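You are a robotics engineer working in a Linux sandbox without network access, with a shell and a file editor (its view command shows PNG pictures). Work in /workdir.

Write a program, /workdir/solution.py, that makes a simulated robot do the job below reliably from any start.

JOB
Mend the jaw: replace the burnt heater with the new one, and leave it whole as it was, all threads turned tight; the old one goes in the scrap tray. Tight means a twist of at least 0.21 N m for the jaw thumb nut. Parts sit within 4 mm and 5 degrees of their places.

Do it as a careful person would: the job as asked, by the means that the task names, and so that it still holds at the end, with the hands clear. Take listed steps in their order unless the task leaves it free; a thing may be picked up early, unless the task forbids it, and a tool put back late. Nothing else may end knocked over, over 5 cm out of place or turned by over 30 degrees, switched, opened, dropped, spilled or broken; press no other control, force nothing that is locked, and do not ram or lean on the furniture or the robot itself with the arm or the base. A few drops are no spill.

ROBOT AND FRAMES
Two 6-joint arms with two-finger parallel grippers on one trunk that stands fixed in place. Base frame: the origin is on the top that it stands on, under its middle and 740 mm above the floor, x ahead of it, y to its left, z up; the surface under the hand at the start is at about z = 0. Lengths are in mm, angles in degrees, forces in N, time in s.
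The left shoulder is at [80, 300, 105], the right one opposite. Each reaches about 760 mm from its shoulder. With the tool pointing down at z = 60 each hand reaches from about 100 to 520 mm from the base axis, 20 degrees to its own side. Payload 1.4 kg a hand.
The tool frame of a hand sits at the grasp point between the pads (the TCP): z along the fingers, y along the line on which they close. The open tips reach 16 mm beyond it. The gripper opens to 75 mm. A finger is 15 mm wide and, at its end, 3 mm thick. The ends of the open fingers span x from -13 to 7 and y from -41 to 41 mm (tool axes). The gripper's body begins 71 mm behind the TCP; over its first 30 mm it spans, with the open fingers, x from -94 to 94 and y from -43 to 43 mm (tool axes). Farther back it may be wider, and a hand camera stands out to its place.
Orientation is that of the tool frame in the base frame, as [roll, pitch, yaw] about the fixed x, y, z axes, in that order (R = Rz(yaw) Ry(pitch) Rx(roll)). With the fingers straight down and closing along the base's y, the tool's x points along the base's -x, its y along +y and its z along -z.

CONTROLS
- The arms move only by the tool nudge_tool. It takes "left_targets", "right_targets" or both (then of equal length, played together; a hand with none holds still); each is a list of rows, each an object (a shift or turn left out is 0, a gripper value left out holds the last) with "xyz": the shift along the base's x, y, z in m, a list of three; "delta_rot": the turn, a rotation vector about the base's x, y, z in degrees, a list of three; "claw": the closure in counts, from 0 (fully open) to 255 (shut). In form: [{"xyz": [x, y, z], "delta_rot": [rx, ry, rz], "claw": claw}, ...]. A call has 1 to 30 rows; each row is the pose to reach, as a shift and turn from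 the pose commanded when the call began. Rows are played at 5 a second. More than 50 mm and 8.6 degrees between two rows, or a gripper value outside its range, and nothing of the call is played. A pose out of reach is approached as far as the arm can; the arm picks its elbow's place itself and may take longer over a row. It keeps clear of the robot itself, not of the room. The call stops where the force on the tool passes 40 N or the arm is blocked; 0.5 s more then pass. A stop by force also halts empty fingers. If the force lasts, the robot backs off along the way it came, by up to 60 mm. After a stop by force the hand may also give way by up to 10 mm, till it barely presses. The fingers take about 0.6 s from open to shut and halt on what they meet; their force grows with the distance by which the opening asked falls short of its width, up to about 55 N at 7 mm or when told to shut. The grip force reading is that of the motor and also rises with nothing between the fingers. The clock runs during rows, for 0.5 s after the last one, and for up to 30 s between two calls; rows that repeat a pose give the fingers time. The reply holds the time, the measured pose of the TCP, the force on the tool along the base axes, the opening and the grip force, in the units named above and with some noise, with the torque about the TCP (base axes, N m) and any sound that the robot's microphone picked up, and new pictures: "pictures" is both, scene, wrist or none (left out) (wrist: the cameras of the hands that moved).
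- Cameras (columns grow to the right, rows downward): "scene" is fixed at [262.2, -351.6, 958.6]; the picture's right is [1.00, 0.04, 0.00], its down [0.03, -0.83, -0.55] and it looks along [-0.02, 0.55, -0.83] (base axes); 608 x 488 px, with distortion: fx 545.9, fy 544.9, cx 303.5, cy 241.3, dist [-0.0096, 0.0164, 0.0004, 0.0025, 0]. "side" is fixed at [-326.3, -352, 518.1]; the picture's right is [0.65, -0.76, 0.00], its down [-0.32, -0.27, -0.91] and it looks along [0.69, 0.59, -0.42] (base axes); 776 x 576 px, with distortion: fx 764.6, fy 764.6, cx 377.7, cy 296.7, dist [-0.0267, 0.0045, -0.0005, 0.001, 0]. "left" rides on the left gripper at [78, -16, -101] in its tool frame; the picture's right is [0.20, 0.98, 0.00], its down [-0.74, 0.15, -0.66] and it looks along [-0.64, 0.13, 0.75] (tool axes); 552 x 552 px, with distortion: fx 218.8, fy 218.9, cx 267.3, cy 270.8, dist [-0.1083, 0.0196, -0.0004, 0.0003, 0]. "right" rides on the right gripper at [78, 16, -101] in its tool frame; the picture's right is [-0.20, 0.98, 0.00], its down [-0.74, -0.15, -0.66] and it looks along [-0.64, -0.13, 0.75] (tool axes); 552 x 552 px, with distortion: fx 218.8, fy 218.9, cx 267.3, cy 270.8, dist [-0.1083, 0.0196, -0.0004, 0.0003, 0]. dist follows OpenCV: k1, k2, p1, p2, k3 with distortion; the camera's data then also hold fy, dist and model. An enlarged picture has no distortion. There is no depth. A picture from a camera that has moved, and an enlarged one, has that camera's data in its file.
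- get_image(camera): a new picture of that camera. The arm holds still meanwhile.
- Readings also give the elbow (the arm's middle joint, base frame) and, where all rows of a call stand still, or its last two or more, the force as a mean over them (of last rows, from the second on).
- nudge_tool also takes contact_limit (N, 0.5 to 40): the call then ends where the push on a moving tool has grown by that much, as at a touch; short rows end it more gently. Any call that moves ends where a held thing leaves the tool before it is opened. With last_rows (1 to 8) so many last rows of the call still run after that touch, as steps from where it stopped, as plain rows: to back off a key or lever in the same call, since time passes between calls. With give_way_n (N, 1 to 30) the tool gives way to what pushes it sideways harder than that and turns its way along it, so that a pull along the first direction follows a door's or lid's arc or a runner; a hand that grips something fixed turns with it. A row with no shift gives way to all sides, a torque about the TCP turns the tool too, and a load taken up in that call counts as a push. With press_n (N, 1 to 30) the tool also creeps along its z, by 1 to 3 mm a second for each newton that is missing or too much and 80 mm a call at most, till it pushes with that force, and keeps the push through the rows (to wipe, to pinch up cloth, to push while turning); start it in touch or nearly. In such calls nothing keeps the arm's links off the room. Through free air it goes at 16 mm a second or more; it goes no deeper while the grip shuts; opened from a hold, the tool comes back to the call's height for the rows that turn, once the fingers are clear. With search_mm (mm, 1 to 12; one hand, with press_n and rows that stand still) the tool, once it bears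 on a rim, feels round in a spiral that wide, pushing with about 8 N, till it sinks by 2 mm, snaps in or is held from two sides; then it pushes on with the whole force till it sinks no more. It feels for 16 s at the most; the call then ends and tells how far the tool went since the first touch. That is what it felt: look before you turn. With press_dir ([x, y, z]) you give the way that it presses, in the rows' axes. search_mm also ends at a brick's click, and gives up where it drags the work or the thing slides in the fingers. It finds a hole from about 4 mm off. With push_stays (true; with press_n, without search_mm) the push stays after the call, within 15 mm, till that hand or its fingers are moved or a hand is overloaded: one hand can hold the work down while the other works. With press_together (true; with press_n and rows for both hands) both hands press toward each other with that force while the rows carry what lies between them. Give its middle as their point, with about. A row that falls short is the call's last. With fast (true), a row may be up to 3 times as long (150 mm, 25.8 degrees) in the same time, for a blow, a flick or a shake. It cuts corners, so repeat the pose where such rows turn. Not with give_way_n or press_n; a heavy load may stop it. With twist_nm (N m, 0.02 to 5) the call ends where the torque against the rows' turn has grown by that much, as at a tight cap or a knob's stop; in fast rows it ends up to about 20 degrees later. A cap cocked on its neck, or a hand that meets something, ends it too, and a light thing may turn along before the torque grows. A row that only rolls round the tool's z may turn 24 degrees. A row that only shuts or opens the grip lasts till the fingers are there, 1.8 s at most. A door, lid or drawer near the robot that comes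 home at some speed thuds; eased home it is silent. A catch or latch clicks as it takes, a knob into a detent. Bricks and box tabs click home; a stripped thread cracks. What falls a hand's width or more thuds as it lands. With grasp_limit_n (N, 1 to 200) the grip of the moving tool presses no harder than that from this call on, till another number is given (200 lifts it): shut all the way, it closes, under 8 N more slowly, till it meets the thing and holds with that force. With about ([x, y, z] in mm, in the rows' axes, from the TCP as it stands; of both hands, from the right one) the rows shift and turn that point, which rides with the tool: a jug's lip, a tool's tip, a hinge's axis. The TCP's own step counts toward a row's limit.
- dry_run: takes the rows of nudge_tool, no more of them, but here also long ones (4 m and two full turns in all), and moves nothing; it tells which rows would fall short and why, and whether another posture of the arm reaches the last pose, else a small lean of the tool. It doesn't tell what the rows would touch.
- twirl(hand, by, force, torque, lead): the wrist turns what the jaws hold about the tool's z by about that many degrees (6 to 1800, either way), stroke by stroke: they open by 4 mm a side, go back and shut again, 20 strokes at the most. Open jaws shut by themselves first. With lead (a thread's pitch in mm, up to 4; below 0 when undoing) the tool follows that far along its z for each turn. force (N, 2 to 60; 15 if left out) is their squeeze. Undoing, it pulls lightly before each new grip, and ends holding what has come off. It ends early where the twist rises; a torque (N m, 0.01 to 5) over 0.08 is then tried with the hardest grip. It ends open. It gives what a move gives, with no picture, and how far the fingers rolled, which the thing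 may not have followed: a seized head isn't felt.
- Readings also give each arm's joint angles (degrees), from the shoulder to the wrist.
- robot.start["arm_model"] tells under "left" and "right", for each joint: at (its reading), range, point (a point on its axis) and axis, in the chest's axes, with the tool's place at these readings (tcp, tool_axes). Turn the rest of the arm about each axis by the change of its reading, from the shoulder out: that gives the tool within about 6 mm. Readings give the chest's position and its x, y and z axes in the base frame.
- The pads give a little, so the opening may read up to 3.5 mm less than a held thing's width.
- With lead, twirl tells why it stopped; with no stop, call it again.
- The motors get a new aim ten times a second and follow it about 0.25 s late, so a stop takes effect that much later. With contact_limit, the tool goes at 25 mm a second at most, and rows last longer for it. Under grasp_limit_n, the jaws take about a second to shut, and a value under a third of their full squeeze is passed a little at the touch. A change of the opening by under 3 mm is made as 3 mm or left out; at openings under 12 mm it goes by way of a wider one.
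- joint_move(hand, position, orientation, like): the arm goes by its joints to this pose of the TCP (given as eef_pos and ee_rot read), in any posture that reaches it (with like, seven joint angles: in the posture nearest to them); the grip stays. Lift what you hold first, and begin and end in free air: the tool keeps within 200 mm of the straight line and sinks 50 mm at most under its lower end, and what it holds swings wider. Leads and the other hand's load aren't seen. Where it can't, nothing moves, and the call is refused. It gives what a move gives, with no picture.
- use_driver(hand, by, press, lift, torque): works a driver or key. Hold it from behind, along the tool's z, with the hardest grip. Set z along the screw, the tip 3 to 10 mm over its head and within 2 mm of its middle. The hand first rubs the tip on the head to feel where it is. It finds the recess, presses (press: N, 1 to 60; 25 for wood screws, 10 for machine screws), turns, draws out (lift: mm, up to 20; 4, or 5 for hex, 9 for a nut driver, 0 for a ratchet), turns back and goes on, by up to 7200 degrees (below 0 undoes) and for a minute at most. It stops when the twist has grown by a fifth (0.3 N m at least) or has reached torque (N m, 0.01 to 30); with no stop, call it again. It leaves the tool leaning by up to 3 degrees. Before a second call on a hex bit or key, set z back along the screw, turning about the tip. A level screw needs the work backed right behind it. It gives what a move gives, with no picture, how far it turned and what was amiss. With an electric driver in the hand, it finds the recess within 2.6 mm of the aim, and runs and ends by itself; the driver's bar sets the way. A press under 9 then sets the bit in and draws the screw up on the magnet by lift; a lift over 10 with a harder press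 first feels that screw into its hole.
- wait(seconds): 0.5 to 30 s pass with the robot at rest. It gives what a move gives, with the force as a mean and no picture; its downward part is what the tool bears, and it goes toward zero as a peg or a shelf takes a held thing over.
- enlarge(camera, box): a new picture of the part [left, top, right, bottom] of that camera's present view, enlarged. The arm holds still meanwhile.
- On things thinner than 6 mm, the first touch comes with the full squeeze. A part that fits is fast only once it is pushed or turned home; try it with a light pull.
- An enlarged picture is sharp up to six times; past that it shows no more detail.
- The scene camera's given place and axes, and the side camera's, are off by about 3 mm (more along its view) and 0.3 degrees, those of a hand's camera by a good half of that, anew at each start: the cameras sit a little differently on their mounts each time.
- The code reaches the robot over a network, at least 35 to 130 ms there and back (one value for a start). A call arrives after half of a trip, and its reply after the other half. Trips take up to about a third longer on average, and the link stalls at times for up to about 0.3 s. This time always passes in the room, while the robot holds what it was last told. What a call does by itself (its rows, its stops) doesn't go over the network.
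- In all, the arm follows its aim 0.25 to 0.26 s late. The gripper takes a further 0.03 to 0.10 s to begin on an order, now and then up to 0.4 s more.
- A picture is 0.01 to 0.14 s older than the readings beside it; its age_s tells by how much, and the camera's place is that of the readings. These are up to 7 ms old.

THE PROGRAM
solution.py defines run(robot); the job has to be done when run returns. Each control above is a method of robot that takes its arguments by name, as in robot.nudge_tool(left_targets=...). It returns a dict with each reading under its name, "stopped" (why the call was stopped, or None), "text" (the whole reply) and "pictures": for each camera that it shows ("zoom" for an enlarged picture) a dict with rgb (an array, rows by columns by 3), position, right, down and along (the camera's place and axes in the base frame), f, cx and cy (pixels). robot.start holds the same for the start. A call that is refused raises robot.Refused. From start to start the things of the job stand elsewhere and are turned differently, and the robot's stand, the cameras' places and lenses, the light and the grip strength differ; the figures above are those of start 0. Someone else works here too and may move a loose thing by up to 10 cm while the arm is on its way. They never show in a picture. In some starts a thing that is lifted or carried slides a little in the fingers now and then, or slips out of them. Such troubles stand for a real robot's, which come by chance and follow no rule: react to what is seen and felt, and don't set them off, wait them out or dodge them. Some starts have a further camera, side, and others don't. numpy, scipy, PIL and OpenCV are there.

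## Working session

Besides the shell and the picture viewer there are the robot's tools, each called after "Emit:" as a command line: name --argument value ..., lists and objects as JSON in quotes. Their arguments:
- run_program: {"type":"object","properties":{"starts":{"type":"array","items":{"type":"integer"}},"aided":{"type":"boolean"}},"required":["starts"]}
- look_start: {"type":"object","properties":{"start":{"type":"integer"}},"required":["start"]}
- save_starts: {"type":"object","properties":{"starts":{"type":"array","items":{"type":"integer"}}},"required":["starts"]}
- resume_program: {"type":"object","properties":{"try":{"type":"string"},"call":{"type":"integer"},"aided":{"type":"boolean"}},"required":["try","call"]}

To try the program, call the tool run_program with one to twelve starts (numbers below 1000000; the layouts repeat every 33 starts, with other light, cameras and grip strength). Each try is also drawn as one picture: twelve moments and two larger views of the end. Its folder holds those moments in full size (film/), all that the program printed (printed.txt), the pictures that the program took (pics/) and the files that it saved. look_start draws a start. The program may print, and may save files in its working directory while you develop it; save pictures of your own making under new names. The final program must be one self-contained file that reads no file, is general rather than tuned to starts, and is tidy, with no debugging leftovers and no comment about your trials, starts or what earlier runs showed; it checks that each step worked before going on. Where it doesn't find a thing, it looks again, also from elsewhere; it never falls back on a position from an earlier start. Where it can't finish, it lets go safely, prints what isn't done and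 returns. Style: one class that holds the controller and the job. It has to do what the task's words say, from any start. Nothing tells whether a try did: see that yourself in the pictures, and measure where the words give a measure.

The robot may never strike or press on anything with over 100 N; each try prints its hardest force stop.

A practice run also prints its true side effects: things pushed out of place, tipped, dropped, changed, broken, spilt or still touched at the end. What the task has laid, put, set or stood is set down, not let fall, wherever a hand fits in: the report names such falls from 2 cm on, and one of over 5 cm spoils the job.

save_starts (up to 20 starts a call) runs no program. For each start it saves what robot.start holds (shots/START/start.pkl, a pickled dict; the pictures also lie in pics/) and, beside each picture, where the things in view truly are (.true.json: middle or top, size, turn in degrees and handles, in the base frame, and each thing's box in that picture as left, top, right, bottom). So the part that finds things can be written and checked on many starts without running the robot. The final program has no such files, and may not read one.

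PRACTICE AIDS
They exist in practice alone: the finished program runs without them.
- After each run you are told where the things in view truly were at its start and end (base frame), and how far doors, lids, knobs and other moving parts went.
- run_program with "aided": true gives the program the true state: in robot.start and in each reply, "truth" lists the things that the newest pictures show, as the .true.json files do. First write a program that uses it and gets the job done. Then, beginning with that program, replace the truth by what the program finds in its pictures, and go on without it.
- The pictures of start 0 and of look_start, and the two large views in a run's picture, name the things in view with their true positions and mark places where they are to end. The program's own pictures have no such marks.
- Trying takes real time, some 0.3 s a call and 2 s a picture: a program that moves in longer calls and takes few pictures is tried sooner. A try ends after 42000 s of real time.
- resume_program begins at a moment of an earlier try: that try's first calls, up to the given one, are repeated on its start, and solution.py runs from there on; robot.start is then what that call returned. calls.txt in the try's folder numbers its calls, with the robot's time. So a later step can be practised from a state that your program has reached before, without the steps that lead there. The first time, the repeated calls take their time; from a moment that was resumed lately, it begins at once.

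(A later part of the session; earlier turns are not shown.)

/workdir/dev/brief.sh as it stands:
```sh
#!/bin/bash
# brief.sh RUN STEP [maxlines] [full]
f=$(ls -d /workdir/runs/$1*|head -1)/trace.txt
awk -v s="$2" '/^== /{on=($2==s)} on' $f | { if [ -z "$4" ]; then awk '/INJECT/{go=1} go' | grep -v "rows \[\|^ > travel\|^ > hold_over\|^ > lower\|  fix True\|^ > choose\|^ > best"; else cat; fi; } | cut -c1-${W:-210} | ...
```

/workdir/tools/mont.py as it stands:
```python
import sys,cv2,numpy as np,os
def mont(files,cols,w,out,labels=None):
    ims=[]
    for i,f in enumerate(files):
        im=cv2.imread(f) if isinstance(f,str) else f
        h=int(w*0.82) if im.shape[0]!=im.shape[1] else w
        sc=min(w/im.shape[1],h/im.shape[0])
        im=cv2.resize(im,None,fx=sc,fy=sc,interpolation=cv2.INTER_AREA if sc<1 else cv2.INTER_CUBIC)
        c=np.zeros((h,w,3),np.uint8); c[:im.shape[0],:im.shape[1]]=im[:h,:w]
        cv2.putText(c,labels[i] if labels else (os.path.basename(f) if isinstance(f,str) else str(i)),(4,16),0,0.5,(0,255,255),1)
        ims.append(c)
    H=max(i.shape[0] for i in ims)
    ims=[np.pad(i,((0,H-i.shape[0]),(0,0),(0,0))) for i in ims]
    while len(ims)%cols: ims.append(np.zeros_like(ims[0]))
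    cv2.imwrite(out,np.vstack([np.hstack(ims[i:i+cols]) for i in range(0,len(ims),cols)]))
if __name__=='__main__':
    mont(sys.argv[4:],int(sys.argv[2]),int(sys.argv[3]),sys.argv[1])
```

Emit:
run_program --starts '[27,28,29,30,31,32,33,35,36,37,38,39]'

```text
start 27: the program ran to its end; ended at 1956 s after 1444 calls; force stops 0; side effects: none; picture: runs/027_start27/film.png
truly, at the start (base frame, mm): new heater middle [520.0, -323.0, 26.0], turned 45.0 degrees; clamp bar middle [357.0, -138.0, 65.0], turned -45.0 degrees; jaw thumb nut middle [311.0, -120.0, 79.0], turned -45.0 degrees; jaw thumb nut middle [403.0, -156.0, 79.0], turned -45.0 degrees; burnt heater middle [375.0, -156.0, 50.0], turned 56.0 degrees; scrap tray top [159.0, 46.0, 4.0], turned -43.0 degrees; leaflet middle [538.0, -13.0, 133.0], turned -30.0 degrees; scrap tray middle [159.0, 46.0, 18.0], turned -43.0 degrees
truly, at the end (base frame, mm): new heater middle [375.0, -156.0, 50.0], turned 45.0 degrees; clamp bar middle [357.0, -138.0, 65.0], turned -45.0 degrees; jaw thumb nut middle [138.0, -150.0, 12.0], turned -121.0 degrees; jaw thumb nut middle [403.0, -156.0, 79.0], turned 83.0 degrees; burnt heater middle [166.0, 48.0, 12.0], turned -131.0 degrees; scrap tray top [159.0, 46.0, 4.0], turned -43.0 degrees; scrap tray middle [159.0, 46.0, 18.0], turned -43.0 degrees; leaflet middle [538.0, -13.0, 133.0], turned -30.0 degrees
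leaflet foot 87.99999999999997
the second nut slipped from the fingers
first nut: twist 0.05 N m
first nut: twist 0.06 N m
first nut: twist 0.43 N m
the second nut is not where it was put
the second nut is not where it was
the second nut is not where it was put
the second nut cannot be taken squarely
the second nut cannot be taken squarely
the second nut cannot be taken squarely
the second nut cannot be taken squarely
the second nut cannot be taken squarely
the second nut cannot be taken squarely
the second nut cannot be taken squarely
The jaw is not mended: too many mishaps with the second nut.
Not done: screw on (second nut)
all done
calls 1444 pics 407 clock 1955.6 real 2143

start 28: the program ran to its end; ended at 955 s after 739 calls; force stops 0; side effects: none; picture: runs/027_start28/film.png
truly, at the start (base frame, mm): new heater middle [520.0, -323.0, 26.0], turned 45.0 degrees; clamp bar middle [357.0, -138.0, 65.0], turned -45.0 degrees; jaw thumb nut middle [311.0, -120.0, 79.0], turned -45.0 degrees; jaw thumb nut middle [403.0, -156.0, 79.0], turned -45.0 degrees; burnt heater middle [375.0, -156.0, 50.0], turned 56.0 degrees; scrap tray top [159.0, 46.0, 4.0], turned -43.0 degrees; leaflet middle [569.0, -33.0, 133.0], turned -39.0 degrees; scrap tray middle [159.0, 46.0, 18.0], turned -43.0 degrees
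truly, at the end (base frame, mm): new heater middle [375.0, -156.0, 50.0], turned 45.0 degrees; clamp bar middle [358.0, -138.0, 65.0], turned -45.0 degrees; jaw thumb nut middle [311.0, -120.0, 79.0], turned 77.0 degrees; jaw thumb nut middle [403.0, -156.0, 79.0], turned 88.0 degrees; burnt heater middle [165.0, 52.0, 12.0], turned -131.0 degrees; scrap tray top [159.0, 46.0, 4.0], turned -43.0 degrees; leaflet middle [569.0, -33.0, 133.0], turned -39.0 degrees; scrap tray middle [159.0, 46.0, 18.0], turned -43.0 degrees
leaflet foot 111.99999999999997
first nut: twist 0.03 N m
first nut: twist 0.03 N m
first nut: twist 0.44 N m
second nut: twist 0.01 N m
second nut: twist 0.03 N m
second nut: twist 0.44 N m
The jaw is mended.
all done
calls 739 pics 211 clock 955.0 real 1120

start 29: the program ran to its end; ended at 987 s after 783 calls; force stops 0; side effects: none; picture: runs/027_start29/film.png
truly, at the start (base frame, mm): new heater middle [520.0, -323.0, 26.0], turned 45.0 degrees; clamp bar middle [357.0, -138.0, 65.0], turned -45.0 degrees; jaw thumb nut middle [311.0, -120.0, 79.0], turned -45.0 degrees; jaw thumb nut middle [403.0, -156.0, 79.0], turned -45.0 degrees; burnt heater middle [375.0, -156.0, 50.0], turned 56.0 degrees; scrap tray top [159.0, 46.0, 4.0], turned -43.0 degrees; scrap tray middle [159.0, 46.0, 18.0], turned -43.0 degrees; leaflet middle [549.0, 61.0, 133.0], turned -59.0 degrees
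truly, at the end (base frame, mm): new heater middle [375.0, -156.0, 50.0], turned 45.0 degrees; clamp bar middle [357.0, -138.0, 65.0], turned -45.0 degrees; jaw thumb nut middle [311.0, -120.0, 79.0], turned 80.0 degrees; jaw thumb nut middle [403.0, -156.0, 79.0], turned 56.0 degrees; burnt heater middle [158.0, 46.0, 12.0], turned 34.0 degrees; scrap tray top [159.0, 46.0, 4.0], turned -43.0 degrees; scrap tray middle [159.0, 46.0, 18.0], turned -43.0 degrees; leaflet middle [549.0, 61.0, 133.0], turned -59.0 degrees
leaflet foot 144.0
the bar is not where it was
the arm was stopped on its way
the bar does not sit on the jaw
first nut: twist 0.06 N m
first nut: twist 0.03 N m
first nut: twist 0.45 N m
second nut: twist 0.03 N m
second nut: twist 0.04 N m
second nut: twist 0.43 N m
The jaw is mended.
all done
calls 783 pics 194 clock 986.5 real 1152

start 30: the program ran to its end; ended at 943 s after 755 calls; force stops 0; side effects: none; picture: runs/027_start30/film.png
truly, at the start (base frame, mm): new heater middle [172.0, 45.0, 26.0], turned -45.0 degrees; clamp bar middle [357.0, 209.0, 65.0], turned -135.0 degrees; jaw thumb nut middle [375.0, 255.0, 79.0], turned -135.0 degrees; jaw thumb nut middle [339.0, 163.0, 79.0], turned -135.0 degrees; burnt heater middle [339.0, 190.0, 50.0], turned -34.0 degrees; scrap tray top [541.0, 407.0, 4.0], turned -133.0 degrees; scrap tray middle [541.0, 407.0, 18.0], turned -133.0 degrees; leaflet middle [548.0, 10.0, 133.0], turned -134.0 degrees
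truly, at the end (base frame, mm): new heater middle [339.0, 191.0, 50.0], turned -45.0 degrees; clamp bar middle [357.0, 209.0, 65.0], turned -135.0 degrees; jaw thumb nut middle [375.0, 255.0, 79.0], turned -44.0 degrees; jaw thumb nut middle [339.0, 163.0, 79.0], turned -7.0 degrees; burnt heater middle [538.0, 412.0, 12.0], turned -46.0 degrees; scrap tray top [541.0, 407.0, 4.0], turned -133.0 degrees; leaflet middle [548.0, 10.0, 133.0], turned -134.0 degrees; scrap tray middle [541.0, 407.0, 18.0], turned -133.0 degrees
leaflet foot 172.00000000000006
the second nut slipped from the fingers
first nut: twist 0.04 N m
first nut: twist 0.48 N m
second nut: twist 0.04 N m
second nut: twist 0.48 N m
The jaw is mended.
all done
calls 755 pics 226 clock 942.9 real 1169

start 31: the program ran to its end; ended at 908 s after 735 calls; force stops 0; side effects: none; picture: runs/027_start31/film.png
truly, at the start (base frame, mm): new heater middle [556.0, -429.0, 26.0], turned 45.0 degrees; clamp bar middle [392.0, -244.0, 65.0], turned -45.0 degrees; jaw thumb nut middle [346.0, -226.0, 79.0], turned -45.0 degrees; jaw thumb nut middle [438.0, -262.0, 79.0], turned -45.0 degrees; burnt heater middle [411.0, -262.0, 50.0], turned 56.0 degrees; scrap tray top [194.0, -60.0, 4.0], turned -43.0 degrees; leaflet middle [529.0, -85.0, 133.0], turned -55.0 degrees; scrap tray middle [194.0, -60.0, 18.0], turned -43.0 degrees
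truly, at the end (base frame, mm): new heater middle [410.0, -262.0, 50.0], turned 45.0 degrees; clamp bar middle [393.0, -244.0, 65.0], turned -45.0 degrees; jaw thumb nut middle [346.0, -226.0, 79.0], turned 87.0 degrees; jaw thumb nut middle [438.0, -262.0, 79.0], turned 85.0 degrees; burnt heater middle [192.0, -63.0, 12.0], turned 44.0 degrees; scrap tray top [194.0, -60.0, 4.0], turned -43.0 degrees; leaflet middle [529.0, -85.0, 133.0], turned -55.0 degrees; scrap tray middle [194.0, -60.0, 18.0], turned -43.0 degrees
leaflet foot 87.99999999999997
the bar slipped from the fingers
first nut: twist 0.01 N m
first nut: twist 0.06 N m
first nut: twist 0.52 N m
second nut: twist 0.03 N m
second nut: twist 0.04 N m
second nut: twist 0.50 N m
The jaw is mended.
all done
calls 735 pics 202 clock 907.8 real 1094

start 32: the program ran to its end; ended at 991 s after 807 calls; force stops 0; side effects: none; picture: runs/027_start32/film.png
truly, at the start (base frame, mm): new heater middle [172.0, 45.0, 26.0], turned -45.0 degrees; clamp bar middle [357.0, 209.0, 65.0], turned -135.0 degrees; jaw thumb nut middle [375.0, 255.0, 79.0], turned -135.0 degrees; jaw thumb nut middle [339.0, 163.0, 79.0], turned -135.0 degrees; burnt heater middle [339.0, 190.0, 50.0], turned -34.0 degrees; scrap tray top [541.0, 407.0, 4.0], turned -133.0 degrees; scrap tray middle [541.0, 407.0, 18.0], turned -133.0 degrees; leaflet middle [538.0, 42.0, 133.0], turned -118.0 degrees
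truly, at the end (base frame, mm): new heater middle [339.0, 191.0, 50.0], turned -45.0 degrees; clamp bar middle [357.0, 209.0, 65.0], turned -135.0 degrees; jaw thumb nut middle [375.0, 255.0, 79.0], turned -7.0 degrees; jaw thumb nut middle [339.0, 163.0, 79.0], turned 9.0 degrees; burnt heater middle [543.0, 411.0, 12.0], turned 144.0 degrees; scrap tray top [539.0, 410.0, 4.0], turned -132.0 degrees; leaflet middle [538.0, 42.0, 133.0], turned -118.0 degrees; scrap tray middle [539.0, 410.0, 18.0], turned -132.0 degrees
leaflet foot 115.99999999999996
first nut: twist 0.03 N m
first nut: twist 0.41 N m
second nut: twist 0.42 N m
The jaw is mended.
all done
calls 807 pics 258 clock 990.7 real 1236

start 33: the program ran to its end; ended at 1118 s after 888 calls; force stops 0; side effects: none; picture: runs/027_start33/film.png
truly, at the start (base frame, mm): new heater middle [172.0, 45.0, 26.0], turned -45.0 degrees; clamp bar middle [357.0, 209.0, 65.0], turned -135.0 degrees; jaw thumb nut middle [375.0, 255.0, 79.0], turned -135.0 degrees; jaw thumb nut middle [339.0, 163.0, 79.0], turned -135.0 degrees; burnt heater middle [339.0, 190.0, 50.0], turned -34.0 degrees; scrap tray top [541.0, 407.0, 4.0], turned -133.0 degrees; scrap tray middle [541.0, 407.0, 18.0], turned -133.0 degrees; leaflet middle [502.0, -30.0, 133.0], turned -119.0 degrees
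truly, at the end (base frame, mm): new heater middle [339.0, 191.0, 50.0], turned -45.0 degrees; clamp bar middle [357.0, 208.0, 65.0], turned -135.0 degrees; jaw thumb nut middle [375.0, 255.0, 79.0], turned -85.0 degrees; jaw thumb nut middle [339.0, 163.0, 79.0], turned -2.0 degrees; burnt heater middle [545.0, 411.0, 12.0], turned 141.0 degrees; scrap tray middle [539.0, 411.0, 18.0], turned -132.0 degrees; leaflet middle [502.0, -30.0, 133.0], turned -119.0 degrees
leaflet foot 128.0
the first nut is not on its stud
the new heater is not where it was
first nut: twist 0.04 N m
first nut: twist 0.04 N m
first nut: twist -0.01 N m
first nut: twist 0.44 N m
second nut: twist 0.02 N m
second nut: twist 0.07 N m
second nut: twist 0.06 N m
second nut: twist 0.43 N m
The jaw is mended.
all done
calls 888 pics 305 clock 1118.2 real 1438

start 35: the program ran to its end; ended at 896 s after 701 calls; force stops 0; side effects: none; picture: runs/027_start35/film.png
truly, at the start (base frame, mm): new heater middle [520.0, -323.0, 26.0], turned 45.0 degrees; clamp bar middle [357.0, -138.0, 65.0], turned -45.0 degrees; jaw thumb nut middle [311.0, -120.0, 79.0], turned -45.0 degrees; jaw thumb nut middle [403.0, -156.0, 79.0], turned -45.0 degrees; burnt heater middle [375.0, -156.0, 50.0], turned 56.0 degrees; scrap tray top [159.0, 46.0, 4.0], turned -43.0 degrees; leaflet middle [534.0, -19.0, 133.0], turned -54.0 degrees; scrap tray middle [159.0, 46.0, 18.0], turned -43.0 degrees
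truly, at the end (base frame, mm): new heater middle [375.0, -156.0, 50.0], turned 45.0 degrees; clamp bar middle [357.0, -138.0, 65.0], turned -45.0 degrees; jaw thumb nut middle [311.0, -120.0, 79.0], turned 80.0 degrees; jaw thumb nut middle [403.0, -156.0, 79.0], turned 85.0 degrees; burnt heater middle [158.0, 43.0, 12.0], turned 43.0 degrees; scrap tray top [159.0, 46.0, 4.0], turned -43.0 degrees; leaflet middle [534.0, -19.0, 133.0], turned -54.0 degrees; scrap tray middle [159.0, 46.0, 18.0], turned -43.0 degrees
leaflet foot 103.99999999999997
first nut: twist 0.06 N m
first nut: twist 0.06 N m
first nut: twist 0.44 N m
second nut: twist 0.02 N m
second nut: twist 0.45 N m
The jaw is mended.
all done
calls 701 pics 192 clock 895.9 real 1037

start 36: the program ran to its end; ended at 2448 s after 1459 calls; force stops 0; side effects: none; picture: runs/027_start36/film.png
truly, at the start (base frame, mm): new heater middle [520.0, -323.0, 26.0], turned 45.0 degrees; clamp bar middle [357.0, -138.0, 65.0], turned -45.0 degrees; jaw thumb nut middle [311.0, -120.0, 79.0], turned -45.0 degrees; jaw thumb nut middle [403.0, -156.0, 79.0], turned -45.0 degrees; burnt heater middle [375.0, -156.0, 50.0], turned 56.0 degrees; scrap tray top [159.0, 46.0, 4.0], turned -43.0 degrees; leaflet middle [564.0, -47.0, 133.0], turned -44.0 degrees; scrap tray middle [159.0, 46.0, 18.0], turned -43.0 degrees
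truly, at the end (base frame, mm): 
leaflet foot 108.00000000000003
the second nut slipped from the fingers
the first nut slipped from the fingers
the first nut lies where the hand cannot take it
the first nut lies where the hand cannot take it
the first nut lies where the hand cannot take it
the first nut lies where the hand cannot take it
the first nut lies where the hand cannot take it
the first nut lies where the hand cannot take it
the first nut lies where the hand cannot take it
the first nut lies where the hand cannot take it
the first nut lies where the hand cannot take it
The jaw is not mended: too many mishaps with the first nut.
Not done: screw on (first nut)
Not done: screw on (second nut)
all done
calls 1459 pics 808 clock 2448.1 real 3635

start 37: the program ran to its end; ended at 909 s after 740 calls; force stops 0; side effects: none; picture: runs/027_start37/film.png
truly, at the start (base frame, mm): new heater middle [485.0, -288.0, 26.0], turned 45.0 degrees; clamp bar middle [322.0, -103.0, 65.0], turned -45.0 degrees; jaw thumb nut middle [276.0, -85.0, 79.0], turned -45.0 degrees; jaw thumb nut middle [368.0, -120.0, 79.0], turned -45.0 degrees; burnt heater middle [340.0, -121.0, 50.0], turned 56.0 degrees; scrap tray top [124.0, 81.0, 4.0], turned -43.0 degrees; leaflet middle [532.0, -7.0, 133.0], turned -41.0 degrees; scrap tray middle [124.0, 81.0, 18.0], turned -43.0 degrees
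truly, at the end (base frame, mm): new heater middle [339.0, -120.0, 50.0], turned 45.0 degrees; clamp bar middle [321.0, -103.0, 65.0], turned -45.0 degrees; jaw thumb nut middle [276.0, -85.0, 79.0], turned 79.0 degrees; jaw thumb nut middle [368.0, -120.0, 79.0], turned 91.0 degrees; burnt heater middle [136.0, 78.0, 12.0], turned -130.0 degrees; scrap tray top [126.0, 83.0, 4.0], turned -43.0 degrees; leaflet middle [532.0, -7.0, 133.0], turned -41.0 degrees; scrap tray middle [126.0, 83.0, 18.0], turned -43.0 degrees
leaflet foot 104.00000000000003
first nut: twist 0.03 N m
first nut: twist 0.41 N m
second nut: twist 0.39 N m
The jaw is mended.
all done
calls 740 pics 207 clock 908.5 real 1056

start 38: the program ran to its end; ended at 1012 s after 785 calls; force stops 0; side effects: none; picture: runs/027_start38/film.png
truly, at the start (base frame, mm): new heater middle [556.0, -429.0, 26.0], turned 45.0 degrees; clamp bar middle [392.0, -244.0, 65.0], turned -45.0 degrees; jaw thumb nut middle [346.0, -226.0, 79.0], turned -45.0 degrees; jaw thumb nut middle [438.0, -262.0, 79.0], turned -45.0 degrees; burnt heater middle [411.0, -262.0, 50.0], turned 56.0 degrees; scrap tray top [194.0, -60.0, 4.0], turned -43.0 degrees; leaflet middle [446.0, -15.0, 133.0], turned -39.0 degrees; scrap tray middle [194.0, -60.0, 18.0], turned -43.0 degrees
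truly, at the end (base frame, mm): new heater middle [411.0, -263.0, 50.0], turned 45.0 degrees; clamp bar middle [392.0, -244.0, 65.0], turned -45.0 degrees; jaw thumb nut middle [346.0, -226.0, 79.0], turned 85.0 degrees; jaw thumb nut middle [438.0, -262.0, 79.0], turned 86.0 degrees; burnt heater middle [196.0, -59.0, 12.0], turned 38.0 degrees; scrap tray top [195.0, -59.0, 4.0], turned -43.0 degrees; leaflet middle [446.0, -15.0, 133.0], turned -39.0 degrees; scrap tray middle [195.0, -59.0, 18.0], turned -43.0 degrees
leaflet foot 103.99999999999994
the bar slipped from the fingers
first nut: twist 0.02 N m
first nut: twist 0.42 N m
second nut: twist 0.05 N m
second nut: twist 0.04 N m
second nut: twist 0.47 N m
The jaw is mended.
all done
calls 785 pics 233 clock 1011.7 real 1215

start 39: the program ran to its end; ended at 926 s after 706 calls; force stops 0; side effects: none; picture: runs/027_start39/film.png
truly, at the start (base frame, mm): new heater middle [101.0, -25.0, 26.0], turned -45.0 degrees; clamp bar middle [286.0, 138.0, 65.0], turned -135.0 degrees; jaw thumb nut middle [304.0, 184.0, 79.0], turned -135.0 degrees; jaw thumb nut middle [269.0, 92.0, 79.0], turned -135.0 degrees; burnt heater middle [268.0, 120.0, 50.0], turned -34.0 degrees; scrap tray top [470.0, 336.0, 4.0], turned -133.0 degrees; scrap tray middle [470.0, 336.0, 18.0], turned -133.0 degrees; leaflet middle [461.0, -65.0, 133.0], turned -135.0 degrees
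truly, at the end (base frame, mm): new heater middle [269.0, 120.0, 50.0], turned -45.0 degrees; clamp bar middle [286.0, 138.0, 65.0], turned -135.0 degrees; jaw thumb nut middle [304.0, 184.0, 79.0], turned -8.0 degrees; jaw thumb nut middle [269.0, 92.0, 79.0], turned -178.0 degrees; burnt heater middle [461.0, 334.0, 12.0], turned -47.0 degrees; scrap tray top [470.0, 336.0, 4.0], turned -133.0 degrees; leaflet middle [461.0, -65.0, 133.0], turned -135.0 degrees; scrap tray middle [470.0, 336.0, 18.0], turned -133.0 degrees
leaflet foot 168.00000000000006
the arm was stopped on its way
first nut: twist 0.04 N m
first nut: twist 0.07 N m
first nut: twist 0.46 N m
second nut: twist 0.02 N m
second nut: twist 0.53 N m
The jaw is mended.
all done
calls 706 pics 194 clock 926.0 real 1100
```

```bash
cd /workdir && W=190 dev/brief.sh 027_start27 8 2000 full | grep "< goal\|< grasp\|PRINT\|< found\|measure\|< short" | head -64
```

```text
 < grasp [  4.58   2.65  13.72   9.42 -35.16  29.  ] lean 144.0 0.2s
  measure second nut True [fit 318 sup 0.55 len 234 d [-13.28  -0.29  -0.51   2.04   0.39   0.08]] like 0.90 shows 1.00 J [-152.44  -88.01   28.92 -177.69   23.39    3.28] 
  measure second nut True [fit 319 sup 0.56 len 217 d [-0.16 -0.39  0.73 -1.25 -0.24 -0.2 ]] like 1.00 shows 1.00 J [-152.28  -88.4    29.65 -178.23   23.79    1.51] 
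 < short -0.39
 < goal J[-120. -140.   17.] yaw -171 slant 108
  measure second nut True [fit 320 sup 0.56 len 177 d [-0.06 -0.03 -1.41 -0.31 -0.26  0.28]] like 1.00 shows 0.93 J [-105.38 -137.22   39.38    8.51 -108.54    5.6 ] in hand [-13.62  -0.09  
 < short 0.37
  measure second nut False [fit 321 sup 0.26 len 209 d [ 6.28  1.54  0.44 -0.51 -0.83 -3.53]] like 0.30 shows 1.00 J [-108.87 -138.05   22.22    7.36 -106.8     6.05] 
PRINT the second nut is not where it was put
 < found J[-109. -133.   13.] yaw -176 slant 72
 < grasp [ -8.56   0.    23.78   0.   108.     0.  ] lean 72.00000000000001 0.1s
  measure second nut True [fit 340 sup 0.55 len 199 d [-0.56  1.17 -1.17  1.65  1.89  0.32]] like 1.00 shows 1.00 J [ -95.61 -132.03    6.41  100.07    3.68 -145.28] 
  measure second nut False [fit 341 sup 0.44 len 202 d [ 1.4  -2.28  1.55  0.78  0.92 -0.67]] like 1.00 shows 1.00 J [ -95.61 -132.03    6.41  100.07    3.68 -145.28] 
PRINT the second nut is not where it was
 < found J[-109. -134.   12.] yaw -177 slant 72
 < grasp [ -8.56   0.    23.78   0.   108.     0.  ] lean 72.00000000000001 0.1s
  measure second nut True [fit 1042 sup 0.55 len 199 d [-0.38 -0.02 -0.09  1.69  2.09  0.34]] like 1.00 shows 1.00 J [ -94.8  -133.04    7.53  100.43    3.65 -145.35] 
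  measure second nut True [fit 1043 sup 0.51 len 197 d [-0.81  1.35 -1.51  2.88  3.24  1.  ]] like 1.00 shows 1.00 J [ -96.34 -132.65    6.02   94.38    4.37 -148.3 ] 
 < short -0.39
 < goal J[-150. -165.   12.] yaw -160 slant 73
  measure second nut True [fit 1044 sup 0.49 len 190 d [ 2.16 -1.04  1.44 -0.12 -0.81  0.7 ]] like 1.00 shows 0.95 J [-134.72 -159.21   28.59   96.11   18.2  -130.34] in hand [22.06  0.06 13
 < short 2.83
  measure second nut False [fit 1045 sup 0.34 len 199 d [ 3.77  5.01 -2.28  0.58  1.98 -6.07]] like 1.00 shows 1.00 J [-134.31 -160.87   10.31   96.7    16.85 -130.72] 
PRINT the second nut is not where it was put
 < found J[-149. -159.   13.] yaw -171 slant 72
 < grasp [ -8.56   0.    23.78   0.   108.     0.  ] lean 72.00000000000001 0.0s
  measure second nut True [fit 1286 sup 0.57 len 199 d [-1.1   0.98 -0.78  1.46  2.18  0.22]] like 1.00 shows 1.00 J [-135.67 -157.12    6.96   97.93    8.01 -141.43] 
  measure second nut True [fit 1287 sup 0.51 len 198 d [-0.47  0.81 -0.77  2.68  3.68  0.79]] like 1.00 shows 1.00 J [-136.57 -156.88    6.19   91.78    8.24 -144.5 ] 
 < short -0.08
 < goal J[ -90. -115.   12.] yaw 180 slant 73
  measure second nut True [fit 1288 sup 0.47 len 190 d [ 1.68 -1.9   0.21 -0.51 -0.73  0.47]] like 1.00 shows 0.95 J [ -72.85 -115.25   27.59  107.36    0.55 -144.19] in hand [22.54  0.16 14
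 < short 2.48
  measure second nut True [fit 1289 sup 0.49 len 162 d [ 0.08 -0.48 -1.85  1.03  1.31 -1.32]] like 1.00 shows 1.00 J [ -72.49 -114.77    8.2  -104.44    1.13  145.07] 
 < grasp [ -8.56   0.    23.78   0.   108.     0.  ] lean 72.00000000000001 0.0s
  measure second nut True [fit 1290 sup 0.56 len 199 d [-0.52  0.63 -1.97  1.5   1.6   0.35]] like 1.00 shows 1.00 J [ -73.3  -114.69    6.24 -101.84    0.94  147.32] 
  measure second nut True [fit 1291 sup 0.49 len 198 d [-0.32  1.57 -0.58  3.28  3.01  1.74]] like 1.00 shows 1.00 J [ -74.64 -113.8     5.65   96.29    0.81 -151.56] 
 < short -0.27
 < goal J[-120. -165.   12.] yaw -170 slant 73
  measure second nut True [fit 1292 sup 0.48 len 190 d [ 0.66 -1.29  1.8  -0.43 -0.48 -0.25]] like 1.00 shows 0.95 J [-105.   -162.66   29.64  101.55    9.1  -138.15] in hand [22.2   0.55 13
 < short 3.16
  measure second nut True [fit 1293 sup 0.46 len 162 d [ 0.63 -0.68 -1.97  1.06  2.03 -1.58]] like 1.00 shows 1.00 J [-104.39 -164.08    8.63   99.71    6.84 -140.94] 
 < grasp [ -8.56   0.    23.78   0.   108.     0.  ] lean 72.00000000000001 0.0s
  measure second nut True [fit 1294 sup 0.55 len 198 d [-0.45 -0.11 -0.51  1.11  1.66  0.29]] like 1.00 shows 1.00 J [-104.63 -164.48    8.12   97.04    6.78 -142.34] 
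  measure second nut True [fit 1295 sup 0.47 len 197 d [-1.08  2.02 -2.05  2.68  3.38  1.99]] like 0.90 shows 1.00 J [-106.82 -163.82    6.07   90.64    8.2  -144.37] 
 < short 1.02
 < goal J[-150. -115.   12.] yaw -164 slant 73
  measure second nut True [fit 1296 sup 0.48 len 190 d [ 2.01 -1.4   1.98 -0.41 -0.81  0.1 ]] like 1.00 shows 0.95 J [-134.76 -111.52   29.11   98.88   13.61 -133.8 ] in hand [22.21  0.4  14
 < short 2.84
  measure second nut True [fit 1297 sup 0.50 len 161 d [ 0.19  0.   -2.53  0.82  1.97 -1.16]] like 1.00 shows 1.00 J [-133.82 -111.24    7.85   97.3    11.8  -136.36] 
 < grasp [ -8.56   0.    23.78   0.   108.     0.  ] lean 72.00000000000001 0.0s
  measure second nut True [fit 1298 sup 0.59 len 198 d [ 0.03  0.07 -0.48  0.9   1.61  0.19]] like 1.00 shows 1.00 J [-133.85 -111.17    7.38   94.94   11.62 -137.65] 
  measure second nut True [fit 1299 sup 0.46 len 201 d [-0.64  0.51 -0.49  0.13  0.05  0.36]] like 1.00 shows 1.00 J [-134.67 -111.26    6.89   94.63   12.   -137.52] 
 < short 0.57
 < goal J[-150. -165.   12.] yaw -160 slant 73
  measure second nut True [fit 1300 sup 0.52 len 194 d [ 0.63 -0.44  0.06 -2.21 -4.47 -0.46]] like 1.00 shows 0.95 J [-136.25 -159.39   28.5   102.1    18.05 -128.12] in hand [19.93  0.09 15
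 < short -0.12
  measure second nut True [fit 1301 sup 0.52 len 207 d [ 0.65 -0.29  1.21 -0.44 -0.46 -0.37]] like 1.00 shows 1.00 J [-133.95 -160.4     9.27  100.5    16.46 -129.19] 
PRINT the second nut cannot be taken squarely
 < found J[-148. -166.   13.] yaw -161 slant 72
 < grasp [ -8.56   0.    23.78   0.   108.     0.  ] lean 72.00000000000001 0.0s
  measure second nut True [fit 1542 sup 0.59 len 199 d [-0.22  0.68 -0.77  0.97  2.3   0.17]] like 1.00 shows 1.00 J [-134.99 -160.44    7.2    92.92   15.87 -134.12] 
  measure second nut True [fit 1543 sup 0.52 len 197 d [-0.96  0.66 -1.    2.    4.    0.87]] like 1.00 shows 1.00 J [-136.14 -160.64    6.2    87.01   15.69 -136.75] 
 < short 0.2
 < goal J[-180. -115.   12.] yaw -157 slant 73
```

```bash
cd /workdir && W=230 dev/brief.sh 027_start36 7 3000 full | awk '/ > insert/{n++} n>=1' | head -14;  W=170 dev/brief.sh 027_start36 7 3000 full | grep "cand True\|PRINT\|< found\|rank" | head -30; W=170 dev/brief.sh 027_start36 2 3000 full | grep "cand True\|PRINT\|< found\|rank"; python tools/mont.py 2>/dev/null; ls runs/027_start36/film | head -20
```

```text
 > insert 7
 > travel
    way z [ 41  41  41  53  64  87 104 104 104 104 104 111 120 120 120]
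    30 rows [ 22.44 127.53  79.    -0.17  -0.91  38.51]   -> #426 t565.8 J[ 49.78  15.61 122.3 ] z[-0.02  0.6 ] yaw -188.6 F[-1.9, -1.0, -1.3] Tz 0.02 w27.2 g54.0
    2 rows [ 0.59  5.31 -2.56 -0.55  0.3   1.77]   -> #427 t566.8 J[ 45.1   18.46 119.69] z[0.09 0.07] yaw -186.6 F[-0.4, -0.6, 0.0] Tz -0.04 w27.2 g54.1
    1 rows [ 1.99 -0.09  0.13 -0.09  0.03 -0.24]   -> #428 t567.6 J[ 46.98  21.25 119.59] z[ 0.15 -0.24] yaw -186.7 F[-2.1, -1.3, -1.3] Tz 0.04 w28.0 g0.3
 > hold_over 19 3
  fix True [fit 273 sup 0.69 len 722 d [-0.39  0.52  0.05  0.17  0.08  0.25]] change [-0.62 -1.06  0.7  -0.35  0.16 -0.22]
  measure first nut False [fit 274 sup 0.15 len 77 d [-5.94  1.17  6.64  0.05 -0.39  0.  ]] like 0.00 shows 0.49 J [ 45.83  19.95  90.42  -0.29   0.87 173.13] in hand [-1.62 -0.   29.86]
  measure first nut False [fit 275 sup 0.12 len 171 d [14.7  -3.09 14.09  1.36 -0.55 -0.  ]] like 0.50 shows 0.87 J [ 45.83  20.1   90.44  -0.29   0.87 173.13] in hand [-1.62 -0.   29.86]
 > hold_over 7 1.2
    2 rows [ -0.71   0.3  -12.31   0.53  -0.32   0.07]   -> #435 t572.4 J[ 46.93  20.84 119.59] z[ 0.31 -0.4 ] yaw -186.9 F[-0.1, -0.4, 1.0] Tz -0.03 w0.0 g41.5 stopped in row 1 (right hand): the held thing left the tool; the comm
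PRINT the first nut slipped from the fingers
 > recover first nut 1
PRINT the first nut slipped from the fingers
     cand True fit 413 sup 0.53 len 198 like 1.00 shows 1.00 J[-173.   64.   14.] yaw -34 slant 180
     rank 0.39
     cand True fit 447 sup 0.54 len 200 like 1.00 shows 1.00 J[-173.   64.   14.] yaw -45 slant 180
     rank 0.28
     cand True fit 532 sup 0.52 len 173 like 1.00 shows 0.86 J[-171.   67.   14.] yaw -47 slant 180
     rank 0.31
     cand True fit 652 sup 0.53 len 198 like 1.00 shows 1.00 J[-173.   64.   14.] yaw -32 slant 180
     rank 0.39
     cand True fit 703 sup 0.54 len 200 like 1.00 shows 1.00 J[-173.   64.   14.] yaw -45 slant 180
     rank 0.28
     cand True fit 805 sup 0.52 len 167 like 1.00 shows 0.85 J[-171.   67.   14.] yaw -37 slant 180
     rank 0.29
     cand True fit 959 sup 0.51 len 198 like 1.00 shows 1.00 J[-173.   64.   14.] yaw -31 slant 180
     rank 0.37
     cand True fit 993 sup 0.54 len 200 like 1.00 shows 1.00 J[-173.   64.   14.] yaw -46 slant 180
     rank 0.29
 < found J[-173.   64.   14.] yaw -34 slant 180
PRINT the first nut lies where the hand cannot take it
     cand True fit 1232 sup 0.51 len 198 like 1.00 shows 1.00 J[-173.   64.   14.] yaw -31 slant 180
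     rank 0.27
     cand True fit 1266 sup 0.53 len 200 like 1.00 shows 1.00 J[-173.   64.   14.] yaw -46 slant 180
     rank 0.17
     cand True fit 1471 sup 0.52 len 198 like 1.00 shows 1.00 J[-173.   64.   14.] yaw -33 slant 180
     rank 0.28
     cand True fit 1522 sup 0.53 len 200 like 1.00 shows 1.00 J[-173.   64.   14.] yaw -45 slant 180
     rank 0.18
     cand True fit 1778 sup 0.52 len 198 like 1.00 shows 1.00 J[-173.   64.   14.] yaw -31 slant 180
     rank 0.27
     cand True fit 1812 sup 0.55 len 198 like 1.00 shows 1.00 J[-173.   64.   14.] yaw -47 slant 180
PRINT the second nut slipped from the fingers
     cand True fit 236 sup 0.57 len 228 like 1.00 shows 1.00 J[ -51. -116.   14.] yaw -133 slant 180
     rank 0.46
 < found J[ -51. -116.   14.] yaw -133 slant 180
00_0s.png
01_88s.png
02_354s.png
03_635s.png
04_946s.png
05_1296s.png
06_1558s.png
07_1738s.png
08_2000s.png
09_2169s.png
10_2375s.png
11_2448s.png
```

```bash
cd /workdir && for s in 29 39; do grep -B3 -A1 "PRINT the arm was" runs/027_start$s/trace.txt | cut -c1-420; echo; done; grep -B22 -A8 "PRINT the bar does not sit" runs/027_start29/trace.txt | cut -c1-230
```

```text
    way z [112 112  43  43  43  54  54  54  88 111 111 111 111 112 112 112 112 100 114 114 114]
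    30 rows [60.05 45.   11.18 -0.14  0.2   0.02]   -> #405 t513.1 J[ -17.71 -126.95   54.46] z[  0.74 -18.79] yaw -269.7 F[-1.3, -0.3, -3.5] Tz 0.0 w13.9 g48.3
    30 rows [ 97.72  74.39  57.15   6.12 -11.55  -0.31]   -> #406 t518.3 J[ -6.86 -40.27 112.51] z[  3.12 -11.51] yaw 89.7 F[-1.2, -0.6, -3.4] Tz 0.0 w13.9 g49.0 right hand out of reach, approached as far as the arm can: row 23 (row 23: joint 4 at its end (1 is at the shoulder); short by 5.0 mm and 0.0 degrees)
PRINT the arm was stopped on its way
 > recover bar 2

    way z [ 74  74  74  74  74  74  74  81 104 104 104 104 104  88  88  88  81  81  74  74 205 205  74]
    30 rows [-230.91 -217.95   37.61   -6.35    3.25 -121.06]   -> #370 t473.3 J[ 51.51 -17.7   88.41] z[4.61 9.09] yaw 61.2 F[0.4, -0.3, -0.8] Tz 0.02 w28.5 g0.0
    22 rows [-106.19 -115.13  -13.87   -1.34    2.66  -61.04]   -> #371 t477.3 J[213.7  -15.07 203.02] z[13.25  6.03] yaw 2.5 F[-0.8, 1.9, -1.1] Tz 0.01 w28.5 g0.1 left hand out of reach, approached as far as the arm can: row 17 (row 17: joint 4 at its end (1 is at the shoulder); short by 6.0 mm and 2.0 degrees)
PRINT the arm was stopped on its way
 > recover new heater 1

    1 rows [ 4.64  0.68  2.32  0.72 -0.4   0.06]   -> #438 t576.1 J[  0.5   -0.02 119.53] z[0.43 0.01] yaw -179.8 F[-0.4, 0.0, -3.5] Tz 0.01 w13.6 g46.1
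 > hold_over 39 3
  fix True [fit 115 sup 0.74 len 400 d [ 1.94  0.01  1.79 -0.19 -0.53  0.05]] change [-0.7  -0.33 -1.62  0.22  0.45 -0.08]
  measure bar True [fit 116 sup 0.64 len 351 d [ 0.1  -0.25  0.18  0.15  0.15 -0.03]] like 0.91 shows 0.75 J [ 0.09 -0.94 87.93 -0.16  0.45  0.14] in hand [-0.19  0.17 30.09]
 > hold_over 27 1.2
    1 rows [  0.44   0.87 -10.94  -0.21  -0.44  -0.13]   -> #443 t579.6 J[ -0.99  -0.59 107.51] z[ 0.05 -0.16] yaw -179.7 F[0.9, 0.8, -2.3] Tz -0.03 w13.6 g46.6
    1 rows [ 1.24 -0.13 -0.44 -0.14 -0.37 -0.23]   -> #444 t580.4 J[ -0.71   0.52 107.03] z[0.55 0.03] yaw -180.0 F[-1.6, -1.9, -3.3] Tz 0.04 w13.6 g46.1
  fix True [fit 117 sup 0.82 len 392 d [-0.99  1.57  0.2  -0.01  0.03  0.23]] change [ 1.33 -0.99  0.1  -0.1  -0.04 -0.23]
  measure bar True [fit 118 sup 0.68 len 351 d [ 0.05  0.07 -0.13  0.03  0.03  0.07]] like 0.91 shows 0.75 J [ 1.06  0.66 76.91 -0.01 -0.2  -0.22] in hand [-0.21  0.09 30.22]
    1 rows [-1.15  0.19  0.1   0.14  0.14  0.22]   -> #449 t583.8 J[  1.93   1.04 107.44] z[0.64 0.09] yaw -180.4 F[-0.4, -0.8, -3.1] Tz -0.02 w13.6 g46.2
    1 rows [-2.05  0.69 -0.2   0.07  0.21  0.42]   -> #450 t584.6 J[  0.35  -0.5  106.2 ] z[ 0.54 -0.2 ] yaw -180.0 F[0.8, 1.1, -2.6] Tz 0.03 w13.6 g45.5
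    1 rows [ 0.15  0.69  1.    0.21 -0.08  0.02]   -> #451 t585.3 J[  0.07  -0.22 107.81] z[ 0.45 -0.  ] yaw -179.7 F[0.6, 0.3, -3.7] Tz -0.01 w13.6 g45.8
  fix True [fit 119 sup 0.83 len 400 d [-0.08 -0.05  0.29 -0.07 -0.05  0.08]] change [ 0.2   0.13 -0.22  0.08 -0.06 -0.06]
  measure bar True [fit 120 sup 0.69 len 351 d [-0.01 -0.    0.11  0.   -0.    0.02]] like 0.91 shows 0.75 J [ 0.13 -0.04 77.49  0.1   0.01  0.24] in hand [-0.21  0.1  30.2 ]
 > lower 4
    16 rows [  0.04   0.21 -31.54  -0.09   0.07  -0.24]  {'contact_limit': 6} -> #456 t592.0 J[ 0.38 -0.51 79.73] z[0.43 0.2 ] yaw -179.8 F[-0.2, -0.8, 0.6] Tz -0.07 w13.6 g46.3 stopped in row 16 (right hand): the force on the too
 < short -0.48
 > let_go
    1 rows [0. 0. 0. 0. 0. 0.] claw 34  -> #457 t593.0 J[ 0.01  0.12 79.83] z[0.63 0.2 ] yaw -179.6 F[-0.3, 0.0, -0.2] Tz -0.01 w33.6 g0.0
    5 rows [-0.16 -0.13 30.04  0.   -0.01 -0.  ]   -> #458 t594.5 J[  1.04   1.9  107.32] z[0.73 0.3 ] yaw -179.7 F[-0.1, -1.2, -1.7] Tz -0.01 w33.6 g0.1
  fix True [fit 121 sup 0.81 len 509 d [ 0.2  -0.63 -0.1   0.38 -0.36 -0.08]] change [ 0.22  1.02  0.24 -0.13  0.09  0.09]
  measure bar True [fit 122 sup 0.67 len 363 d [ 3.37 -3.    2.87 -0.08 -0.08 -0.08]] like 1.00 shows 0.84 J [ 4.9  -0.24 52.39  0.2  -0.1   0.06] 
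PRINT the bar does not sit on the jaw
 > recover bar 3
    1 rows [0. 0. 0. 0. 0. 0.] claw 34  -> #463 t598.0 J[  0.47   2.91 107.77] z[0.76 0.15] yaw -179.6 F[-0.5, -0.2, 0.4] Tz 0.01 w33.6 g0.0
    5 rows [-0.15 -0.12 25.01  0.   -0.    0.  ]   -> #464 t599.7 J[ -0.15   2.55 132.45] z[0.76 0.04] yaw -179.5 F[0.3, 0.9, -1.3] Tz 0.02 w33.6 g0.1
 > seek bar 3
 > find bar 320
 > travel
    way z [159 159 159 159 159 159]
    10 rows [-13.23 -19.44  26.72   0.51   0.06 -38.21]   -> #465 t602.3 J[  5.45 -20.46 162.57] z[ 0.23 -0.01] yaw -217.6 F[-1.7, -0.8, -0.5] Tz 0.04 w33.6 g0.0
```

```bash
cd /workdir && W=150 dev/brief.sh 027_start33 0 400 full | grep "cand True\|rank\|found\|find\|fix\|picture" | head -50; grep -B8 -A4 "PRINT the first nut is not\|PRINT the new heater is not" runs/027_start33/trace.txt | cut -c1-200
```

```text
 > find jaw 520
   picture scene 2
   picture side 7
   picture left 13
     cand True fit 15 sup 0.74 len 852 like 0.82 shows 0.59 J[342. 218.  43.] yaw -138 slant 3
     rank 0.37
   picture scene 16
   picture side 21
 < found J[ 9. -2. 49.] yaw -0 slant 0
  fix True [fit 31 sup 0.75 len 1044 d [ 6.97 -8.87 -0.73  2.47 -0.16 -0.96]] change [-7.06 14.55 -0.1  -2.45  0.16  0.96]
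 > find_leaflet
   picture left 34
 > find rest 520
   picture scene 35
     cand True fit 33 sup 0.59 len 226 like 1.00 shows 0.44 J[243.  13.  21.] yaw 3 slant 0
     rank 0.33
     cand True fit 39 sup 0.60 len 219 like 1.00 shows 0.44 J[243.  13.  21.] yaw 3 slant 0
     rank 0.23
   picture side 40
     cand True fit 41 sup 0.58 len 274 like 1.00 shows 0.50 J[242.  12.  21.] yaw 3 slant 1
     rank 0.27
  fix True [fit 48 sup 0.76 len 612 d [-4.61 -3.04 -2.2   0.18  0.38 -0.05]] change [ 3.34  3.22  1.63 -0.09 -0.41  0.09]
   picture left 49
   picture scene 58
     cand True fit 62 sup 0.58 len 226 like 1.00 shows 0.44 J[243.  13.  21.] yaw 3 slant 0
     rank 0.32
     cand True fit 66 sup 0.60 len 219 like 1.00 shows 0.44 J[243.  13.  21.] yaw 3 slant 0
     rank 0.24
   picture side 63
     cand True fit 70 sup 0.58 len 274 like 1.00 shows 0.50 J[242.  12.  21.] yaw 3 slant 1
     rank 0.27
  fix True [fit 77 sup 0.74 len 573 d [-4.52  2.91 -1.97  0.4   0.46  0.19]] change [ 3.56 -2.    1.28 -0.34 -0.46 -0.17]
   picture left 72
   picture scene 81
     cand True fit 93 sup 0.58 len 226 like 1.00 shows 0.44 J[243.  13.  21.] yaw 3 slant 0
     rank 0.32
     cand True fit 95 sup 0.60 len 219 like 1.00 shows 0.44 J[243.  13.  21.] yaw 3 slant 0
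     rank 0.23
   picture side 86
     cand True fit 101 sup 0.57 len 274 like 1.00 shows 0.50 J[242.  12.  21.] yaw 3 slant 1
     rank 0.27
  fix True [fit 108 sup 0.63 len 544 d [ 2.41 -3.21  0.79 -0.72  0.25 -0.49]] change [-2.58  0.63 -0.6   0.6   0.05  0.32]
   picture left 95
   picture scene 104
     cand True fit 120 sup 0.60 len 226 like 1.00 shows 0.44 J[243.  13.  21.] yaw 3 slant 0
     rank 0.33
   picture side 109
     cand True fit 128 sup 0.58 len 275 like 1.00 shows 0.50 J[242.  12.  21.] yaw 3 slant 1
     rank 0.27
 < found J[243.  13.  21.] yaw 3 slant 0
    way z [160 160 160 160 160 160 160 160 160 160 160 160 160 160 160 160 124]
    30 rows [ -30.11 -190.38    2.64    2.5     7.18 -161.17]   -> #165 t157.6 J[ 39.98  17.36 158.54] z[0.51 0.4 ] yaw 14.9 F[-1.2, 0.5, -0.4] Tz 0.01 w42.0 g0.1
    3 rows [ -1.93  -5.57 -34.5    0.66   0.1   -5.99]   -> #166 t158.8 J[ 44.29  20.16 124.7 ] z[-0.01 -0.14] yaw 9.2 F[0.6, 0.0, 0.5] Tz -0.03 w42.0 g0.0
  fix True [fit 187 sup 0.79 len 613 d [ 2.37 -1.18  2.32 -0.16 -0.38 -0.37]] change [-1.34  0.84 -2.19  0.11  0.41  0.36]
    1 rows [  0.72  -1.18 -10.5   -0.2   -0.48  -0.67]   -> #169 t161.3 J[ 44.66  19.94 112.41] z[0.15 0.03] yaw 8.8 F[0.1, -0.1, 0.8] Tz -0.01 w42.0 g0.1
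    2 rows [ -0.19  -0.28 -20.41   0.12  -0.1    0.05]   -> #170 t162.3 J[45.03 19.72 93.4 ] z[-0.07  0.2 ] yaw 8.6 F[-0.3, -0.4, 0.6] Tz -0.02 w42.0 g0.1
  fix True [fit 188 sup 0.79 len 529 d [ 3.65  2.83  0.56 -0.29 -0.02 -0.03]] change [-3.24 -2.83 -0.29 -0.05  0.34 -0.04]
  measure first nut True [fit 189 sup 0.63 len 164 d [-3.06 -2.5  -0.56  0.63  0.34  0.36]] like 1.00 shows 0.93 J [48.95 19.79 63.44 -0.7   0.17  0.36] 
PRINT the first nut is not on its stud
 > recover first nut 1
    1 rows [0. 0. 0. 0. 0. 0.] claw 42  -> #175 t166.0 J[49.34 19.49 92.91] z[0.22 0.01] yaw 8.6 F[0.8, 0.7, -0.1] Tz 0.04 w42.0 g0.2
    5 rows [-0.15  0.08 25.03  0.    0.    0.  ]   -> #176 t167.8 J[ 51.12  20.18 115.19] z[ 0.23 -0.09] yaw 8.3 F[-0.3, -0.1, -0.7] Tz 0.0 w42.0 g0.0
 > seek first nut 1
--
 < grasp [  -1.   -0.    9. -180.    0.    0.] lean 0.0 0.7s
    1 rows [0. 0. 0. 0. 0. 0.] claw 28  -> #524 t632.8 J[-296.32   -9.82   53.45] z[-29.37  -0.32] yaw -178.0 F[1.2, 0.2, 0.2] Tz -0.01 w28.3 g0.1
 > travel
    way z [ 74  74  74  74  74  74  74  74  79 104 104 104  99 102 102 102  91  74  74  74  74  74  74]
    25 rows [-345.93 -376.78   22.92  -22.12   18.79   -0.23]   -> #525 t638.7 J[218.01  11.72  76.54] z[-0.34 -0.33] yaw -178.2 F[-0.5, 0.6, -0.8] Tz -0.01 w28.3 g0.2
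    1 rows [-0.7  -0.99 -2.59 -0.51 -0.02  0.83]   -> #526 t639.5 J[219.5   11.36  73.89] z[-0.03  0.09] yaw -177.1 F[1.1, -1.1, -0.2] Tz -0.03 w28.3 g0.0
  measure rest False [fit 910 sup 0.30 len 378 d [-12.73   6.2   -0.89  -0.03  -0.01  -3.57]] like 0.40 shows 0.69 J [228.19  10.8    0.     0.     0.     2.61] 
  measure new heater False [fit 911 sup 0.29 len 232 d [ 6.58 -3.61  0.    0.   -0.   -2.61]] like 0.00 shows 0.91 J [220.13  11.93  25.     0.     0.     2.61] 
PRINT the new heater is not where it was
 > recover new heater 1
    1 rows [0. 0. 0. 0. 0. 0.] claw 28  -> #531 t643.1 J[219.58  11.16  73.69] z[ 0.07 -0.  ] yaw -177.1 F[1.0, -0.7, 0.2] Tz -0.02 w28.3 g0.0
    5 rows [-0.14  0.16 25.04 -0.    0.   -0.  ]   -> #532 t644.8 J[220.1   11.53  97.07] z[0.07 0.19] yaw -177.2 F[-0.6, 0.2, -0.1] Tz -0.01 w28.3 g0.1
 > seek new heater 1
```

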